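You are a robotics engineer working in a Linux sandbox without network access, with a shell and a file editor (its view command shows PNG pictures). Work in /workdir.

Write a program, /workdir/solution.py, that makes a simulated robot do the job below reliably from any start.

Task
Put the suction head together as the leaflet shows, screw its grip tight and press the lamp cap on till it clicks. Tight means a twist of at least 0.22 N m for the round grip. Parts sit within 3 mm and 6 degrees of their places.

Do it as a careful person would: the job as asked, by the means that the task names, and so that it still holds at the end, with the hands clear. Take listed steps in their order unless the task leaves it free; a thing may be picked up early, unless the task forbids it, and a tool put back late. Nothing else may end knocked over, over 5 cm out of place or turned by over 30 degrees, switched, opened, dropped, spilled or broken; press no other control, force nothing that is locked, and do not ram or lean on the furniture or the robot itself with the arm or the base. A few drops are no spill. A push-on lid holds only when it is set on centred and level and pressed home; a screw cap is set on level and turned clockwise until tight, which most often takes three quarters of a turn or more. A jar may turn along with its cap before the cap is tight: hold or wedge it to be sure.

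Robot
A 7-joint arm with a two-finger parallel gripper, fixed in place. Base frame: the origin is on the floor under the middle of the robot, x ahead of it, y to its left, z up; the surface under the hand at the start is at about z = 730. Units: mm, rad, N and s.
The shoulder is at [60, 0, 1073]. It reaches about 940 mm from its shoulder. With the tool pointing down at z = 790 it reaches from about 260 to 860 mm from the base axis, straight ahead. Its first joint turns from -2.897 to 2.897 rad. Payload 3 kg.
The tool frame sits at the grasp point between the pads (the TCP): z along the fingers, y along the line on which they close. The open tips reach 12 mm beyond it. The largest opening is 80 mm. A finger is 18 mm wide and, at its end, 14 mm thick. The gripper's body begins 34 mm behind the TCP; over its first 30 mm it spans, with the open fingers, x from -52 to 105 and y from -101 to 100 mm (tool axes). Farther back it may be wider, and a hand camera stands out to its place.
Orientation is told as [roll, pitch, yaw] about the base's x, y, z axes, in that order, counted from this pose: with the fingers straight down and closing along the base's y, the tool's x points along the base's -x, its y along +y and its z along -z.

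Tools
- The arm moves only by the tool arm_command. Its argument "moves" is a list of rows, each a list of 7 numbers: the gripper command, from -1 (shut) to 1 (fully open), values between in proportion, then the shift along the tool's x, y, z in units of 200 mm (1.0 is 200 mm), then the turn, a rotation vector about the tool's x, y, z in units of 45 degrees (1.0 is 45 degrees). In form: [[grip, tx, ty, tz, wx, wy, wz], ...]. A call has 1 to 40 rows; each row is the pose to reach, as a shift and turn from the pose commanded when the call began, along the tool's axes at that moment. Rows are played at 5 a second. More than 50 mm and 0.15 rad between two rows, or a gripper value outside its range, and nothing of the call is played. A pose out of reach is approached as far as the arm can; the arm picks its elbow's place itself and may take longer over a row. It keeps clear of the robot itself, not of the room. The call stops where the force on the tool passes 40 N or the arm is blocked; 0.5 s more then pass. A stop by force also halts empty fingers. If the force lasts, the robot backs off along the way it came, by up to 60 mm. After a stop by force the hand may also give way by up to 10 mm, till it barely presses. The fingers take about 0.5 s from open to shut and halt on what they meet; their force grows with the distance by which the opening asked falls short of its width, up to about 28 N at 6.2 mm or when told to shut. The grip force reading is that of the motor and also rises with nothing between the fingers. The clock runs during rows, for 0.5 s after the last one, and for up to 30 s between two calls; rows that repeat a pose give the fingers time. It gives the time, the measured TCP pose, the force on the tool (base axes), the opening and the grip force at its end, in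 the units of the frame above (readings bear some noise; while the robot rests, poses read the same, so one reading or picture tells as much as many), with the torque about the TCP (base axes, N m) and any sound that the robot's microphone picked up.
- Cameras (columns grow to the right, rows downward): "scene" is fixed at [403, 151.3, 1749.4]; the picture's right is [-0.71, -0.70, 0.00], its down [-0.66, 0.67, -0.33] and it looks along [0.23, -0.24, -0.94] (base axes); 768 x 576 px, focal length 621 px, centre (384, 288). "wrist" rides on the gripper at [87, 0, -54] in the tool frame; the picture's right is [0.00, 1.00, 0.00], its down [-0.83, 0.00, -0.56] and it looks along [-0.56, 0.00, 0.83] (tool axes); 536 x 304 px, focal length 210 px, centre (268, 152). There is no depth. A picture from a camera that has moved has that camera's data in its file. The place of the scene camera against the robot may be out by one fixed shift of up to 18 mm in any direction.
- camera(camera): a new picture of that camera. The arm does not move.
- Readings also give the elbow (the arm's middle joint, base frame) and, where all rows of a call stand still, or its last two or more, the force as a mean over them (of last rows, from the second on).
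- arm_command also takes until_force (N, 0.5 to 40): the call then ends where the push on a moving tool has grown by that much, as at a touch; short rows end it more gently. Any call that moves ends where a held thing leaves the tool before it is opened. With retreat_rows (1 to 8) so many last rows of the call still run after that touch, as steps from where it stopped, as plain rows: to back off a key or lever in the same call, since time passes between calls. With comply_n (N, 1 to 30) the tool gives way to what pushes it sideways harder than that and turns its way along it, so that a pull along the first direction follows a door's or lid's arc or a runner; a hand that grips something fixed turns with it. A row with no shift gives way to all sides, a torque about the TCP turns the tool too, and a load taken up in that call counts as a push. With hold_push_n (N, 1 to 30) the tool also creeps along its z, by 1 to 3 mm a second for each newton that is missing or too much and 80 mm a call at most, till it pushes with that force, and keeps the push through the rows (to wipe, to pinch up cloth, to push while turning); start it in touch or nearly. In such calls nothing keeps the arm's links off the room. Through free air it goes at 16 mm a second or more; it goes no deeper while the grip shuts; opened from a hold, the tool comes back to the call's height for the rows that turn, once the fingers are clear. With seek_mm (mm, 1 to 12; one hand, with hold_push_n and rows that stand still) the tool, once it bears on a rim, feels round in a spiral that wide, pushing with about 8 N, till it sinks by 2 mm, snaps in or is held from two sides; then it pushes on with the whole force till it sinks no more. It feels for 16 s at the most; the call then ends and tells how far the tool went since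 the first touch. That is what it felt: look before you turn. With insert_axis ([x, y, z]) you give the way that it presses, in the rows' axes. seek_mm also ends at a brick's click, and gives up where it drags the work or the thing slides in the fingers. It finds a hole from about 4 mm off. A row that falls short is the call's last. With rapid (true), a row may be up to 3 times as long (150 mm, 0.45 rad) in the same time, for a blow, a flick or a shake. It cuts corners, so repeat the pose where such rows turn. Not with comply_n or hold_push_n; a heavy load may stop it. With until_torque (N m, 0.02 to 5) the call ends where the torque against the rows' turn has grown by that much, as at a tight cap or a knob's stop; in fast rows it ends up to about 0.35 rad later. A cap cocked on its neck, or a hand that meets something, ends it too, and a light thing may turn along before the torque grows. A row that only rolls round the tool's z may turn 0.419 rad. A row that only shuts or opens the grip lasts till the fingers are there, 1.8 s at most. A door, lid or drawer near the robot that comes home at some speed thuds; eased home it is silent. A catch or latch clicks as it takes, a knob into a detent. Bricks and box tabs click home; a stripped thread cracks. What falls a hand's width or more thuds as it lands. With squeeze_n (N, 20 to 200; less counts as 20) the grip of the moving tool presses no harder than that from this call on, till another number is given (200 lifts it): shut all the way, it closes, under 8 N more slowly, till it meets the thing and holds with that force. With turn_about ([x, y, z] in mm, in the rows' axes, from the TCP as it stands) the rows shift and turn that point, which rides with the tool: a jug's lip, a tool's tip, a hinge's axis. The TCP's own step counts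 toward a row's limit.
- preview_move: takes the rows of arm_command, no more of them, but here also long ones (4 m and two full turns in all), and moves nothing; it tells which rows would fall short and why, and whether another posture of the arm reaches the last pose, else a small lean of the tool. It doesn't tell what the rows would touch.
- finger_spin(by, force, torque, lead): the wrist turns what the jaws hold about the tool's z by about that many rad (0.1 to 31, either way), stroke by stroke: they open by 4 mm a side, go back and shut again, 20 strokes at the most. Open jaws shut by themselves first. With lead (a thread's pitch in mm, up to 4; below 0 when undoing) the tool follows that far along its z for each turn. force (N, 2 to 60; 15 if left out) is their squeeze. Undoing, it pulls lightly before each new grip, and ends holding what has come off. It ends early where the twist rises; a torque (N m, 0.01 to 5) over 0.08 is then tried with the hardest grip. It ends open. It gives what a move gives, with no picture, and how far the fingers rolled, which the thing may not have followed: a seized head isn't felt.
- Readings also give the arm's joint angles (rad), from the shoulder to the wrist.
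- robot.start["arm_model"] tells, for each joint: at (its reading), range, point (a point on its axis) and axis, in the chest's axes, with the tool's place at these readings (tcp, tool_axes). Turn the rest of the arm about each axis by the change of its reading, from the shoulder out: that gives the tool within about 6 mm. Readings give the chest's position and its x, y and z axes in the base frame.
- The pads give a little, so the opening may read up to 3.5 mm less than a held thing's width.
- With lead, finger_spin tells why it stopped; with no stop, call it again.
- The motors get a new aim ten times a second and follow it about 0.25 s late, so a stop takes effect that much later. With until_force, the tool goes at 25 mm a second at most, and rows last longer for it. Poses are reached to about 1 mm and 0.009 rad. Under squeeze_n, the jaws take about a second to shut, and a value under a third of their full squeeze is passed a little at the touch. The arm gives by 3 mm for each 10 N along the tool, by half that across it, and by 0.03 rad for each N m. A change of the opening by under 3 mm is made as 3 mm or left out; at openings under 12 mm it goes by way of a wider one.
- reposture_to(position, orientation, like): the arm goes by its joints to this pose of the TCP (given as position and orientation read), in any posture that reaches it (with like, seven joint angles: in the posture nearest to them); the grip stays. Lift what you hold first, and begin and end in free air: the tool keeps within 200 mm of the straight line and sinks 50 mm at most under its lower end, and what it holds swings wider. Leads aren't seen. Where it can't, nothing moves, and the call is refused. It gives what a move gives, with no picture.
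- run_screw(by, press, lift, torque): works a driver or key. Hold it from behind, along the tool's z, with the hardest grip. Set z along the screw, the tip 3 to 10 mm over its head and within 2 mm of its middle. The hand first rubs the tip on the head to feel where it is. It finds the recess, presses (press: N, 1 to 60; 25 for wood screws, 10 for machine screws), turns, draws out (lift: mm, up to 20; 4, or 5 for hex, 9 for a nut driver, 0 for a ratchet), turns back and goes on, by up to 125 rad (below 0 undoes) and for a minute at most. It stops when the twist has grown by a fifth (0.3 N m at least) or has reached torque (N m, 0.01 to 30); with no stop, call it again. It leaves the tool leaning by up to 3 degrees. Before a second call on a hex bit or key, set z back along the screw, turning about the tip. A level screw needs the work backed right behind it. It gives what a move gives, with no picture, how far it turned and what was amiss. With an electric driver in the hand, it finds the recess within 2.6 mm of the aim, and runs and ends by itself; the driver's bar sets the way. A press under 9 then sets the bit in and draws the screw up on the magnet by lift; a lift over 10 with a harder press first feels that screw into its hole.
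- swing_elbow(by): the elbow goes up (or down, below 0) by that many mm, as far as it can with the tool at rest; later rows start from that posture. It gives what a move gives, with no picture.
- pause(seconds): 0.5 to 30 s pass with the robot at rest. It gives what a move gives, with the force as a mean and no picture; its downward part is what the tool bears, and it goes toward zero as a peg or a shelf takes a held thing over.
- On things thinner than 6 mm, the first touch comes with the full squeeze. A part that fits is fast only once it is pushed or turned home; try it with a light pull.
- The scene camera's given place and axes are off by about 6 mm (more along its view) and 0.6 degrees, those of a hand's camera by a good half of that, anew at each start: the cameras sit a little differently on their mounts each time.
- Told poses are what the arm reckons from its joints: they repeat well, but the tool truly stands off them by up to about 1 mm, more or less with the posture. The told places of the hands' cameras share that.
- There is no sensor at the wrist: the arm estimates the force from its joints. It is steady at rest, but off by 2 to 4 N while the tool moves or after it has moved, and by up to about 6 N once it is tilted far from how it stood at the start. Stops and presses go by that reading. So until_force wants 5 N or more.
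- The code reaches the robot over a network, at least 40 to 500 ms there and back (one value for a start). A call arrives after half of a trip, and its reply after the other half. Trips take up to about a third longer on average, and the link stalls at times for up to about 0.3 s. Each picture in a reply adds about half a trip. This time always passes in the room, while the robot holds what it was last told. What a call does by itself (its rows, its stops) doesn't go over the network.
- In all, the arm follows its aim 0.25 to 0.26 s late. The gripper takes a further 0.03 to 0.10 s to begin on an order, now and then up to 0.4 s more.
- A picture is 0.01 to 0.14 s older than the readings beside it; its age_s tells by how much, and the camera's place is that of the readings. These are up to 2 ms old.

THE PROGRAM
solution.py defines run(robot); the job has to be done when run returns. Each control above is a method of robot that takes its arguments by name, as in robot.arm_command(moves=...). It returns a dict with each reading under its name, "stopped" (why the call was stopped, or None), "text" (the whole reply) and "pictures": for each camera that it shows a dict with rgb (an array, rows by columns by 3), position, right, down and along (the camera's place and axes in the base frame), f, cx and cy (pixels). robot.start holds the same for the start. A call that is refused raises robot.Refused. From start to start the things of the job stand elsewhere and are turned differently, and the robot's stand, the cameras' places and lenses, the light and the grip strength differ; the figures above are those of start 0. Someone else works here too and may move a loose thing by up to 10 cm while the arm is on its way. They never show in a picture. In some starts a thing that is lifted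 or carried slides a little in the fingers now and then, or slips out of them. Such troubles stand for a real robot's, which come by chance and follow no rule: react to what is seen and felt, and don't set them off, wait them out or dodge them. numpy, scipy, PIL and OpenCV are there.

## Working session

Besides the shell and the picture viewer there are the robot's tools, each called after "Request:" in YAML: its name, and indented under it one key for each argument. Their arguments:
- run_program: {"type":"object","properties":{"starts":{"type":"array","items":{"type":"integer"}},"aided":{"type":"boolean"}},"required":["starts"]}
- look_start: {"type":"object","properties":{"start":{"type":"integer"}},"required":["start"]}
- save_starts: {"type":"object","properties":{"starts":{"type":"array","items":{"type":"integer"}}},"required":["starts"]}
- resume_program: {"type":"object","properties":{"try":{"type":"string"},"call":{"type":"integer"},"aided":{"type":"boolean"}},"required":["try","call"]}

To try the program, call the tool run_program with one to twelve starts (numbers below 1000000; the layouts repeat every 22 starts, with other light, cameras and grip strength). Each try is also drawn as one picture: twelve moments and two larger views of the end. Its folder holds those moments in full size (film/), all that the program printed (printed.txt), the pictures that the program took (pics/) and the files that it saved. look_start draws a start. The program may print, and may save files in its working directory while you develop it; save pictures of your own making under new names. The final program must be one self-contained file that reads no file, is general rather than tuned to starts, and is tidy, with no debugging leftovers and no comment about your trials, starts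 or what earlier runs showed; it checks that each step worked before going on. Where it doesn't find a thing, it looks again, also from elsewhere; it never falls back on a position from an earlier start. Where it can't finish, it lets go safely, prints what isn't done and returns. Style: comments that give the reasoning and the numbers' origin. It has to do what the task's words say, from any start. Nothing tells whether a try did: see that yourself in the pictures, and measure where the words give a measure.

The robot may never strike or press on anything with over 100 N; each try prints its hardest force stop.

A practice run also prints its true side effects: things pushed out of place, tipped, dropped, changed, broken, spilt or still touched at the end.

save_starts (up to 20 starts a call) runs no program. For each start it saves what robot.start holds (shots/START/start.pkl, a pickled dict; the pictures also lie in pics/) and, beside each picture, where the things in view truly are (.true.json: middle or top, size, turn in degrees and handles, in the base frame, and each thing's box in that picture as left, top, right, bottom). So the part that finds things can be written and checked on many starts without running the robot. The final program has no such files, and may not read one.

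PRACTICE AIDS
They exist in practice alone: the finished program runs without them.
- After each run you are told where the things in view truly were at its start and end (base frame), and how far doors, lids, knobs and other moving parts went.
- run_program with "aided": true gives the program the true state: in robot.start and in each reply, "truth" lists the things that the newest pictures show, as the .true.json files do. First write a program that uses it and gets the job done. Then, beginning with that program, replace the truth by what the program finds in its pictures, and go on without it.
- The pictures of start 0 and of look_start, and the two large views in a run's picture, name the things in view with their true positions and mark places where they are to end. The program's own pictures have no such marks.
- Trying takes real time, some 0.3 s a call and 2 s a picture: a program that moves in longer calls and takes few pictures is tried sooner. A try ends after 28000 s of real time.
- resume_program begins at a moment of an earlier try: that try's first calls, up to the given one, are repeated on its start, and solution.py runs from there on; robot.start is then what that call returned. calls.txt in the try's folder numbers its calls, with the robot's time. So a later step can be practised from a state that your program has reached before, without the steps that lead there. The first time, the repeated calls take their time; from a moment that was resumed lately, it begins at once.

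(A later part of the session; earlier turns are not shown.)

View /workdir/pics/v.png

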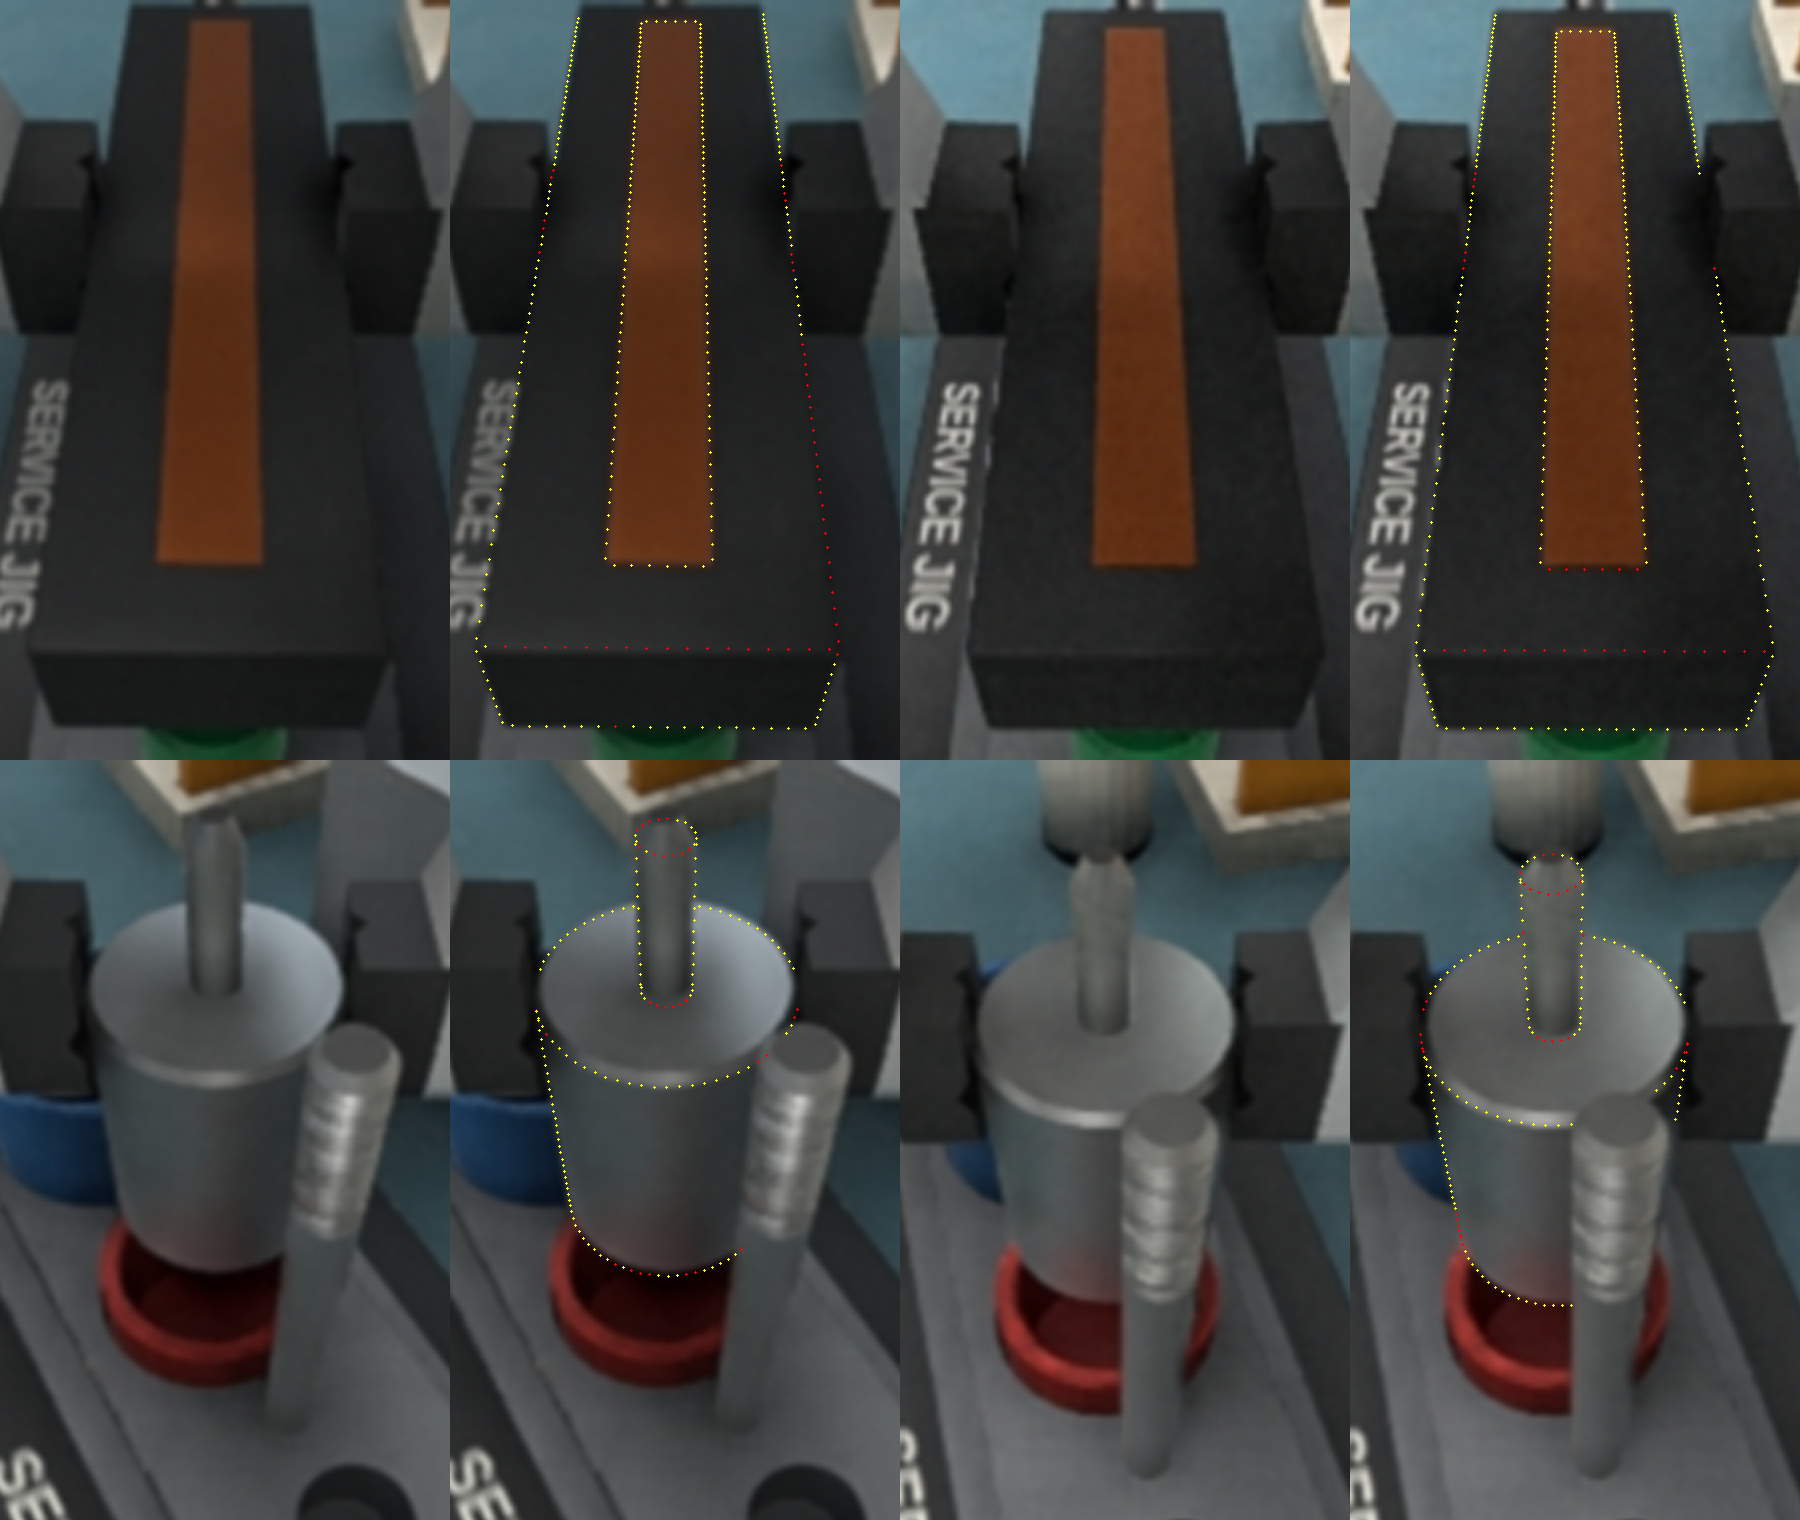

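```bash
cd /workdir; ls; ls dev src; wc -l src/*; cat src/10_base.py src/20_arm.py
```

```text
dev
pics
runs
shots
solution.py
src
start0
tab.py
dev:
build.sh
cal.pkl
col.pkl
collect_old.py
common.py
ed.py
fitjig.py
hand.py
lib0.py
load.py
mont.py
ov.py
par.sh
resume.py
t_cal.py
t_cal2.py
t_col.py
t_depth.py
t_dims.py
t_dims2.py
t_find.py
t_fix.py
t_h3.py
t_h4.py
t_leaf.py
t_map.py
t_plan.py
t_slide.py
t_slide2.py
t_snap.py
tri.py

src:
10_base.py
20_arm.py
25_colours.py
30_shapes.py
35_models.py
40_fit.py
50_find.py
60_plan.py
70_shop.py
80_job.py
95_dev.py
  153 src/10_base.py
  132 src/20_arm.py
   44 src/25_colours.py
  220 src/30_shapes.py
  105 src/35_models.py
  152 src/40_fit.py
  258 src/50_find.py
  166 src/60_plan.py
  203 src/70_shop.py
  290 src/80_job.py
   86 src/95_dev.py
 1809 total
import collections
import functools
import heapq
import itertools

import cv2
import numpy as np
from scipy.spatial import cKDTree
from scipy.spatial.transform import Rotation


# ----------------------------------------------------------------------------------------------
# Poses are 4 x 4 matrices in the base frame; lengths are in mm.
# ----------------------------------------------------------------------------------------------

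UP = np.array([0.0, 0.0, 1.0])
FINGERS_DOWN = np.diag([-1.0, 1.0, -1.0])      # the tool's axes at orientation [0, 0, 0]
SHOULDER = np.array([60.0, 0.0, 1073.0])
RANDOM = np.random.default_rng(0)
rad = np.radians
norm = np.linalg.norm


def pose(place=(0, 0, 0), turn=None):
    out = np.eye(4)
    out[:3, 3] = place
    if turn is not None:
        out[:3, :3] = turn
    return out


def rotation(vector):
    return Rotation.from_rotvec(vector).as_matrix()


def rotvec(matrix):
    return Rotation.from_matrix(matrix[..., :3, :3]).as_rotvec()


def about(axis, angle):
    """The turn by an angle about axis 0, 1 or 2."""
    return rotation(np.eye(3)[axis] * angle)


def inverse(frame):
    return pose(-frame[:3, :3].T @ frame[:3, 3], frame[:3, :3].T)


def apply(frame, points):
    return np.asarray(points, float) @ frame[:3, :3].T + frame[:3, 3]


def shifted(frame, by):
    return pose(frame[:3, 3] + by, frame[:3, :3])


def at_height(frame, z):
    return pose([*frame[:2, 3], z], frame[:3, :3])


def unit(vectors):
    return vectors / np.maximum(norm(vectors, axis=-1, keepdims=True), 1e-9)


def cross(a, b):
    return np.array([a[1] * b[2] - a[2] * b[1], a[2] * b[0] - a[0] * b[2], a[0] * b[1] - a[1] * b[0]])


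def angle_between(a, b):
    return float(np.arccos(np.clip(unit(a) @ unit(b), -1, 1)))


def swing(a, b):
    """The shortest turn that takes direction a to direction b, as a rotation vector."""
    axis = cross(a, b)
    if norm(axis) < 1e-6 and np.dot(a, b) < 0:
        axis = np.cross(a, np.eye(3)[np.argmin(np.abs(a))])
    return unit(axis) * angle_between(a, b)


def heading(frame):
    return float(np.arctan2(frame[1, 0], frame[0, 0]))


def lean(frame):
    return angle_between(frame[:3, 2], UP)


def level(frame):
    """The same pose with its z axis swung upright."""
    return pose(frame[:3, 3], rotation(swing(frame[:3, 2], UP)) @ frame[:3, :3])


def wrap(angle):
    return (angle + np.pi) % (2 * np.pi) - np.pi


def tool_turn(yaw, tilt=0.0):
    """Fingers down, turned by yaw; a positive tilt raises the camera's side of the hand."""
    return about(2, yaw) @ FINGERS_DOWN @ about(1, tilt)


def azimuth(place):
    return float(np.arctan2(place[1], place[0] - SHOULDER[0]))


def split_turn(tool):
    """A tool's turn as (swing from straight down, yaw).

    The last joint allows yaws from -119 to 209 degrees off the arm's azimuth, so the yaw is
    counted round the middle of that range: blending two of them never winds past a stop.
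    """
    tip = swing(-UP, tool[:3, 2])
    flat = rotation(-tip) @ tool[:3, :3] @ FINGERS_DOWN
    middle = azimuth(tool[:3, 3]) + rad(45)
    return tip, middle + wrap(heading(flat) - middle)


def posture(tool):
    """The arm's stretch and its last three joints' angles for a pose, with the elbow straight up.

    From the arm's model: its links span 327 and 393 mm, the forearm's axis dips 12 degrees more
    than its span, and the wrist's centre lies 207 mm behind the TCP and 88 mm off the tool's axis.
    """
    z, flange = tool[:3, 2], tool[:3, 3] - 207 * tool[:3, 2] - SHOULDER
    forearm = flange
    for _ in range(4):                          # which way that 88 mm points depends on the forearm
        wrist = flange - 88 * unit(forearm - (forearm @ z) * z)
        stretch, out = norm(wrist), unit(wrist * [1, 1, 0])
        bend = np.arccos(min((393 ** 2 + stretch ** 2 - 327 ** 2) / (2 * 393 * stretch), 1))
        slope = np.arcsin(wrist[2] / stretch) - bend - rad(12)
        forearm = np.cos(slope) * out + np.sin(slope) * UP
    elbow_axis, wrist_axis = cross(UP, out), unit(cross(forearm, z))

    def turn(a, b, axis):
        return np.arctan2(cross(a, b) @ axis, a @ b)

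    return (stretch, turn(elbow_axis, wrist_axis, forearm), angle_between(forearm, z),
            wrap(turn(wrist_axis, tool[:3, 1], z) + rad(45)))


def strain(tool):
    """How near a pose is to the arm's limits; over 1, it is not tried.

    The arm is straight at 719 mm, and the last joint ends 164 degrees from its middle. Where
    the tool comes in line with the forearm, the other two joints whirl round.
    """
    stretch, roll, bend, twist = posture(tool)
    return max((stretch - 600) / 115, abs(roll) / rad(100), (rad(50) - bend) / rad(38), abs(twist) / rad(158))


def within_reach(tool):
    return strain(tool) < 1


# ----------------------------------------------------------------------------------------------
# The arm
# ----------------------------------------------------------------------------------------------

class Trouble(Exception):
    """A step did not work out; the text says what was seen or felt."""


class Arm:
    """Moves to absolute poses, by rows that count from the pose last commanded."""

    ROW_MM, ROW_RAD = 46.0, 0.135               # a little under a row's limits of 50 mm, 0.15 rad
    FULL = 80.0                                 # the largest opening

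    def __init__(self, robot):
        self.robot = robot
        self.sounds = ''                        # all that was heard since this was last cleared
        self.read(robot.start)
        self.aim = self.pose.copy()
        self.opening = self.FULL

    def read(self, reply):
        self.reply = reply
        turn = Rotation.from_euler('xyz', reply['orientation']).as_matrix() @ FINGERS_DOWN
        self.pose = pose(reply['position'], turn)
        self.force = np.array(reply['force'], float)
        self.width = reply['grip_width']
        self.sounds += ''.join(line for line in reply['text'].splitlines() if line.startswith('heard'))
        dbg('   heard', dbg_text(reply), reply.get('heard')) if 'heard' in reply['text'] else None
        return reply

    def path(self, start, goals, step):
        """Poses one row apart through all goals; each corner is repeated so it is not cut."""
        out = []
        for goal in goals:
            (tip0, yaw0), (tip1, yaw1) = split_turn(start), split_turn(goal)
            shift = goal[:3, 3] - start[:3, 3]
            count = int(np.ceil(max(norm(shift) / step, 1e-6,
                                    np.hypot(norm(tip1 - tip0), yaw1 - yaw0) / self.ROW_RAD)))
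            for k in np.arange(1, count + 1) / count:
                turn = rotation(tip0 + k * (tip1 - tip0)) @ tool_turn(yaw0 + k * (yaw1 - yaw0))
                out.append(pose(start[:3, 3] + k * shift, turn))
            out.append(goal)
            start = goal
        return out

    def rows(self, poses):
        grip = 2 * np.clip(self.opening, 0, self.FULL) / self.FULL - 1
        steps = [inverse(self.aim) @ p for p in poses]
        return [[float(v) for v in (grip, *s[:3, 3] / 200, *rotvec(s) / rad(45))] for s in steps]

    def play(self, poses, **options):
        """Plays the poses; returns why the arm stopped short, or None."""
        while poses:
            # A call has 40 rows at most, and a rotation vector is unambiguous under half a turn.
            turned = [norm(rotvec(inverse(self.aim) @ p)) > 2.8 for p in poses[:40]]
            count = turned.index(True) if any(turned) else len(turned)
            reply = self.read(self.robot.arm_command(moves=self.rows(poses[:count]), **options))
            start, self.aim, poses = self.aim, poses[count - 1], poses[count:]
            miss = inverse(self.aim) @ self.pose
            if "lies on the row's line" in reply['text']:
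                line = unit((self.aim - start)[:3, 3])
                self.aim = shifted(self.aim, line * (line @ (self.pose - self.aim)[:3, 3]))
                return reply['stopped']
            short = norm(miss[:3, 3]) > 5 or norm(rotvec(miss)) > 0.04
            if reply['stopped'] or short or 'commanded pose is now' in reply['text']:
                self.aim = self.pose.copy()     # the robot then counts from where it stands
                return reply['stopped'] or 'the arm fell short'
        return None

    def move(self, *goals, step=ROW_MM, **options):
        return self.play(self.path(self.aim, goals, step), **options)

    def go(self, *goals, step=ROW_MM):
        """A move through free air, which has to arrive."""
        stopped = self.move(*goals, step=step)
        if stopped:
            raise Trouble(stopped)

    def reaches(self, *goals):
        """Asks the robot whether it can get through these poses from where it stands."""
        poses = self.path(self.aim, goals, step=150)
        stride = len(poses) // 20 + 1
        reply = self.robot.preview_move(moves=self.rows(poses[::-stride][::-1]))
        dbg('   preview', reply['text'][:200]) if reply.get('would fall short') else None
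        return not reply.get('would fall short')

    def arrive(self, goal):
        """Moves there as exactly as the motors can: their aim goes in steps of 0.8 mm and 0.009 rad."""
        for _ in range(4):
            self.go(goal)
            miss = inverse(goal) @ self.pose
            if np.abs(miss[:3, 3]).max() < 0.45 and np.abs(rotvec(miss)).max() < 0.0065:
                break
            # Part of the miss is that rounding, so only part of it is put down to the aim.
            self.aim = goal @ pose(0.65 * miss[:3, 3], rotation(0.65 * rotvec(miss)))

    def slide(self, by, **options):
        return self.move(shifted(self.aim, by), **options)

    def sink(self, depth):
        """Goes down till something is met; returns how much of the depth is left.

        The force reading drifts by up to 6 N in motion, so a touch counts when it is felt twice.
        """
        end, left = self.aim[2, 3] - depth, np.inf
        while True:
            stopped = self.move(at_height(self.aim, end), until_force=7)
            before, left = left, self.pose[2, 3] - end
            if not stopped or left < 4 or left > before - 1.5:
                return left

    def seek(self, push):
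        """Feels round for the way in, and then presses down with that force."""
        down = [float(v) for v in -self.aim[2, :3]]
        self.play([self.aim] * 3, hold_push_n=push, seek_mm=3, insert_axis=down)
        self.aim = self.pose.copy()

    def spin(self, **options):
        """Turns what the jaws hold, stroke by stroke; returns why that stopped, or None."""
        stopped = self.read(self.robot.finger_spin(**options))['stopped']
        self.aim, self.opening = self.pose.copy(), self.width
        return stopped

    def set_jaws(self, opening, **options):
        self.opening = opening
        return self.play([self.aim] * 2, **options)

    def picture(self, camera):
        return self.robot.camera(camera=camera)['pictures'][camera]
```

```bash
cd /workdir; cat src/80_job.py
```

```text
# ----------------------------------------------------------------------------------------------
# Taking parts up and setting them down
# ----------------------------------------------------------------------------------------------

class Handler(Station):

    def take(self, part, grasp, opening):
        """Grips the part and lifts it. False if it has been moved since it was last seen."""
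        tool, others = part.frame @ grasp.in_part, self.things(part)
        self.arm.opening = opening
        self.travel(self.above(part, tool))
        view = self.view()
        flat = angle_between(part.frame[:3, 2], self.bench.resting(part).frame[:3, 2]) < rad(4)
        seen = fit_edges(part, [view], others, (1, 1, 0.3, *[0 if flat else 1] * 2, 0.7), wide=4)
        dbg('  before grip', seen.middle - part.middle, agreement(seen, [view], others))
        dbg_views('above', [view], [seen], others)
        if agreement(seen, [view], others) < 0.35 or norm(seen.middle - part.middle) > 3:
            return False
        part.frame = seen.frame
        tool = part.frame @ grasp.in_part
        self.arm.arrive(at_height(tool, self.arm.aim[2, 3]))
        if self.arm.sink(self.arm.pose[2, 3] - tool[2, 3]) > 2:
            raise Trouble(f'the hand touched something on its way down to the {part.kind}')
        self.arm.set_jaws(0)
        dbg('  width', self.arm.width, grasp.width, self.arm.reply['grasp_force'], self.arm.force)
        if not -4.5 < self.arm.width - grasp.width < 2:
            raise Trouble(f'the jaws closed to {self.arm.width:.0f} mm on the {part.kind}')
        self.loose = [other for other in self.loose if other is not part]
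        self.held = part.at(inverse(self.arm.pose) @ part.frame)
        self.square_up()
        self.rise()
        self.measure_held(self.view())
        return True

    @staticmethod
    def above(part, tool):
        """The pose straight over a grasp at which the finger tips are 10 mm above the part."""
        return shifted(tool, (part.top + 10 - Thing(fingers(40), tool).bottom) * UP)

    def rise(self):
        self.arm.go(at_height(self.arm.aim, max(self.free_height(self.arm.aim), self.arm.aim[2, 3])), step=25)

    def square_up(self):
        """Flat pads centre a part between them and turn its faces or its axis square to them."""
        turn = self.held.frame[:3, :3]
        closing = turn[1] * ([1, 1, 0] if self.held.shape.round else np.abs(turn[1]) > 0.7)
        frame = nudged(self.held.frame, np.r_[0, 0, 0, swing(turn @ closing, [0, 1, 0])], np.zeros(3))
        self.held.frame = shifted(frame, [0, -frame[1, 3], 0])

    def measure_held(self, view):
        """Finds the part in the jaws, where it may have slid or swivelled about the pads.

        One picture tells little about depth, so a slide is believed only if it fits clearly better.
        """
        tool, part, others = self.arm.pose, self.carried()[0], self.things()
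        fit = functools.partial(fit_edges, views=[view], others=others, axes=tool[:3, :3], pivot=tool[:3, 3])
        seen = fit(part, slack=(0.25, 0.05, 0.05, 0.02, 0.1, 0.02))
        slid = fit(fit(part, slack=(2, 0, 5, 0, 5, 0), wide=16), slack=(0.5, 0.05, 1, 0.02, 1.5, 0.02))
        dbg('  held', dbg_change(part, seen, tool), agreement(seen, [view], others), 'slid', dbg_change(part, slid, tool), agreement(slid, [view], others), self.arm.width)
        if agreement(slid, [view], others) > agreement(seen, [view], others) + 0.12:
            dbg('  SLID')
            seen = slid
        dbg_views('held', [view], [seen], others)
        if agreement(seen, [view], others) < 0.25:
            raise Trouble(f'the {part.kind} does not sit in the jaws as it should')
        self.held.frame = inverse(tool) @ seen.frame

    def let_go(self):
        """Opens, rises clear, and returns the part as it was left."""
        part, self.held = self.carried()[0], None
        self.arm.set_jaws(self.arm.width + RELEASE + 1)
        rise = max(part.top + 12 - Thing(fingers(40), self.arm.pose).bottom, 0)
        self.arm.slide(rise * UP, step=15)
        return part

    def resting_places(self):
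        """Yields clear poses of the tool that leave the held part on the board, the best first."""
        room = self.room()
        spots = free_spots(room)[:6]
        for _, _, tilt in rest_tilts(self.held)[:3]:
            for spot in spots:
                tools = []
                for yaw in rad(np.arange(0, 360, 30)):
                    tool = pose(turn=tool_turn(yaw, tilt))
                    part = self.carried(tool)[0]
                    tools.append(shifted(tool, spot - [*part.middle[:2], part.bottom]))
                for tool in sorted(filter(within_reach, tools), key=awkwardness):
                    beside = self.carried(tool)[0]
                    gaps = beside.shape.distance(apply(inverse(beside.frame), room.points))
                    if gaps.min() > 15 and room.gap(shifted(tool, 2 * UP), self.arm.width + RELEASE) > 8:
                        yield tool

    def put_down(self, useful=lambda part: True):
        """Leaves the held part on the board, upright if that can be, and where it is of use."""
        tools = list(itertools.islice(filter(self.can_travel, self.resting_places()), 10))
        if not tools:
            raise Trouble(f'there is no place to set the {self.held.kind} down')
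        tool = next((t for t in tools if useful(self.bench.resting(self.carried(t)[0]))), tools[0])
        dbg(' put down', self.carried(tool)[0], 'yaw', np.degrees(split_turn(tool)[1]), 'tilt', np.degrees(norm(split_turn(tool)[0])))
        self.travel(shifted(tool, 25 * UP))
        left = self.arm.sink(29)
        dbg('  touched down', left)
        dbg_views('down', [self.view()], self.carried(), [])
        part = self.bench.resting(self.let_go())
        self.loose.append(part)
        self.last_left = part.middle


# ----------------------------------------------------------------------------------------------
# The job
# ----------------------------------------------------------------------------------------------

class Assembler(Handler):

    def seat(self, step):
        """Where the step's part belongs: in the chassis, or on the axis of the part that takes it."""
        place = self.chassis.frame @ pose([step.x, 0, step.home])
        for other, host in self.built.items():
            if other.kind == step.host:
                spot = apply(host.frame, [step.x - other.x, 0, step.mouth - other.home])
                place[:2, 3] = spot[:2]
        return place

    def seatings(self, step, in_part, width, room):
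        """Clear ways to seat a part, as (cost, tool, short): let go that far short, it slides home."""
        # A steep hand is hard to guide; only a panel needs one, as it can't be stood on the board.
        if angle_between(in_part[:3, 2], -UP) < rad(53 if step.kind == 'panel' else 27):
            for short in (0, 2, 4) if step.kind == 'mount' else (0,):
                ways = set_downs(step.kind, shifted(self.seat(step), short * UP), in_part, width, room)
                if ways:
                    return [(cost + short, tool, short) for cost, tool in ways]
        return []

    def choose_grasps(self, step, part, worst_side=2):
        """Yields (grasp, opening): first those to fit the part from, then those to set it down anew."""
        room, known = self.room(part), {}

        def onward(grasp):
            held = part.at(inverse(grasp.in_part))
            key = (round(grasp.pitch, 2), grasp.width, *np.round(held.frame[:3, 3], 1))
            if key not in known:
                costs = [cost for cost, _, _ in self.seatings(step, grasp.in_part, grasp.width, room)]
                known[key] = min(costs or [20 + 20 * side + cost for side, cost, _ in rest_tilts(held)
                                           if side <= worst_side], default=None)
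            return known[key]

        return best_grasps(part, room, onward)

    def gets_on(self, step, part):
        """Whether a part that is left like this is upright, or can be brought nearer to that."""
        side = side_down(part)
        return side == 0 or any(self.choose_grasps(step, part, side - 1))

    def fetch(self, step):
        """Takes up a part for the step; returns the tool's pose for seating it and how far short."""
        for _ in range(7):
            part = self.locate(step.kind)
            for grasp, opening in itertools.islice(self.choose_grasps(step, part), 15):
                tool = part.frame @ grasp.in_part
                if self.can_travel(self.above(part, tool), tool):
                    break
            else:
                raise Trouble(f'the {step.kind} cannot be reached')
            dbg(' grasp', part, 'pitch', np.degrees(grasp.pitch), 'at', grasp.in_part[:3, 3], 'opening', opening, 'yaw', np.degrees(split_turn(tool)[1]), 'tilt', np.degrees(norm(split_turn(tool)[0])))
            if not self.take(part, grasp, opening):
                continue
            for _, tool, short in self.seatings(step, inverse(self.held.frame), self.arm.width, self.room())[:6]:
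                if self.can_travel(shifted(tool, (step.mouth - step.home) * UP), tool):
                    dbg(' seating yaw', np.degrees(split_turn(tool)[1]), 'short', short, 'gap', self.room().gap(tool, self.arm.width + RELEASE))
                    return tool, short
            self.put_down(functools.partial(self.gets_on, step))
        raise Trouble(f'the {step.kind} cannot be got into the jaws the right way up')

    def line_up(self, step, tool):
        """Brings the held part upright to just over its seat, by pictures that show them both."""
        rise = (step.mouth - step.home + 5) * UP
        spin = pose(turn=(inverse(self.seat(step)) @ tool @ self.held.frame)[:3, :3])
        self.travel(shifted(tool, rise + 12 * UP))
        for _ in range(4):
            view = self.view()
            self.measure_held(view)
            self.check_chassis(view)
            dbg_views('hover', [view], [self.chassis, *self.built.values(), *self.carried()], self.things() + self.carried())
            goal = shifted(self.seat(step) @ spin, rise) @ inverse(self.held.frame)
            miss = norm((self.carried(goal)[0].frame - self.carried()[0].frame)[:3, 3])
            self.arm.arrive(goal)
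            if miss < 1.5:
                break

    def height_left(self, step):
        return self.carried()[0].frame[2, 3] - self.seat(step)[2, 3]

    def lower(self, step, short):
        """Lowers the part, feeling for the way in if it lands on the rim. True once it is in."""
        def home():
            dbg('  lowered', 'left', self.height_left(step), 'off', (inverse(self.seat(step)) @ self.carried()[0].frame)[:2, 3], self.arm.force, dbg_text(self.arm.reply)[:200] * ('mean' in self.arm.reply['text']))
            if step.kind == 'cap':
                return 'snap' in self.arm.sounds or 'click' in self.arm.sounds
            return self.height_left(step) < short + 2.5 + THREAD * (step.kind == 'grip')

        self.arm.sounds = ''
        self.arm.sink(self.height_left(step) - short + 3 * (not short))
        if home():
            return True
        self.arm.seek(18 if step.kind == 'cap' else 9)
        return home()

    def check_seated(self, step, part, height=0.0):
        """Measures a part that was just let go. If it is not in its place it counts as loose."""
        others, view = self.things(), self.view()
        part = part.at(at_height(part.frame, self.seat(step)[2, 3] + height))
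        self.built[step] = part
        self.check_chassis(view)
        seen = fit_edges(part, [view], others, (0.7, 0.7, 3, 1, 1, 0.5), wide=8)
        off = seen.frame[:3, 3] - self.seat(step)[:3, 3] - height * UP
        dbg('  seated', off, np.degrees(lean(seen.frame)), agreement(seen, [view], others))
        dbg_views('seated', [view], [seen], others)
        self.built[step] = seen
        if norm(off) > 2.8 or lean(seen.frame) > rad(5) or agreement(seen, [view], others) < 0.4:
            self.loose.append(self.built.pop(step))
            raise Trouble(f'the {step.kind} is not in its place')

    def screw_down(self, step):
        """Takes the grip anew, with the wrist on the post's axis, and turns it till it is tight."""
        grip = self.built[step]
        axis = self.seat(step)[:3, 3] + THREAD * UP
        tool = pose(axis + 44 * UP, tool_turn(azimuth(axis) + rad(45)))
        self.arm.opening = 50
        self.travel(self.above(grip, tool))
        self.arm.arrive(tool)
        for _ in range(5):
            stopped = self.arm.spin(by=31, force=20, torque=0.35, lead=PITCH)
            dbg('  spin', dbg_text(self.arm.reply), self.arm.reply['ft_torque'], 'sunk', tool[2, 3] - self.arm.pose[2, 3])
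            if stopped:
                break
        dbg_twist(self)
        self.arm.set_jaws(50)
        self.arm.go(self.above(grip, self.arm.aim), step=15)
        self.check_seated(step, self.built.pop(step))

    def fit_part(self, step):
        tool, short = self.fetch(step)
        spin = inverse(self.seat(step)) @ tool @ self.held.frame
        for _ in range(3):
            self.line_up(step, self.seat(step) @ spin @ inverse(self.held.frame))
            if self.lower(step, short):
                break
            self.arm.go(shifted(self.arm.aim, (step.mouth - step.home + 17 - self.height_left(step)) * UP), step=10)
        else:
            raise Trouble(f'the {step.kind} does not go in')
        self.check_seated(step, self.let_go(), THREAD * (step.kind == 'grip'))
        if step.kind == 'grip':
            self.screw_down(step)

    def recover(self):
        """Gets the hand clear and empty after some trouble."""
        self.arm.play([self.arm.aim] * 2)
        if self.held and self.arm.width < 4:
            self.last_left, self.held = self.carried()[0].middle, None
        if not self.held:
            self.arm.set_jaws(self.arm.width + RELEASE)
        self.rise()
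        if self.held:
            self.put_down()

    def assemble(self):
        troubles = 0
        while todo := [step for step in STEPS if step not in self.built]:
            dbg('STEP', todo[0].kind, todo[0].x)
            dbg_snapshot(self)
            try:
                if troubles:
                    self.recover()
                self.fit_part(todo[0])
                troubles = 0
            except Trouble as trouble:
                dbg('TROUBLE', trouble, '|', dbg_text(self.arm.reply))
                troubles += 1
                if troubles > 4:
                    raise


def run(robot):
    job = Assembler(robot)
    dbg_start(job)
    job.set_up()
    job.assemble()
    job.arm.go(at_height(job.arm.aim, 950))
```

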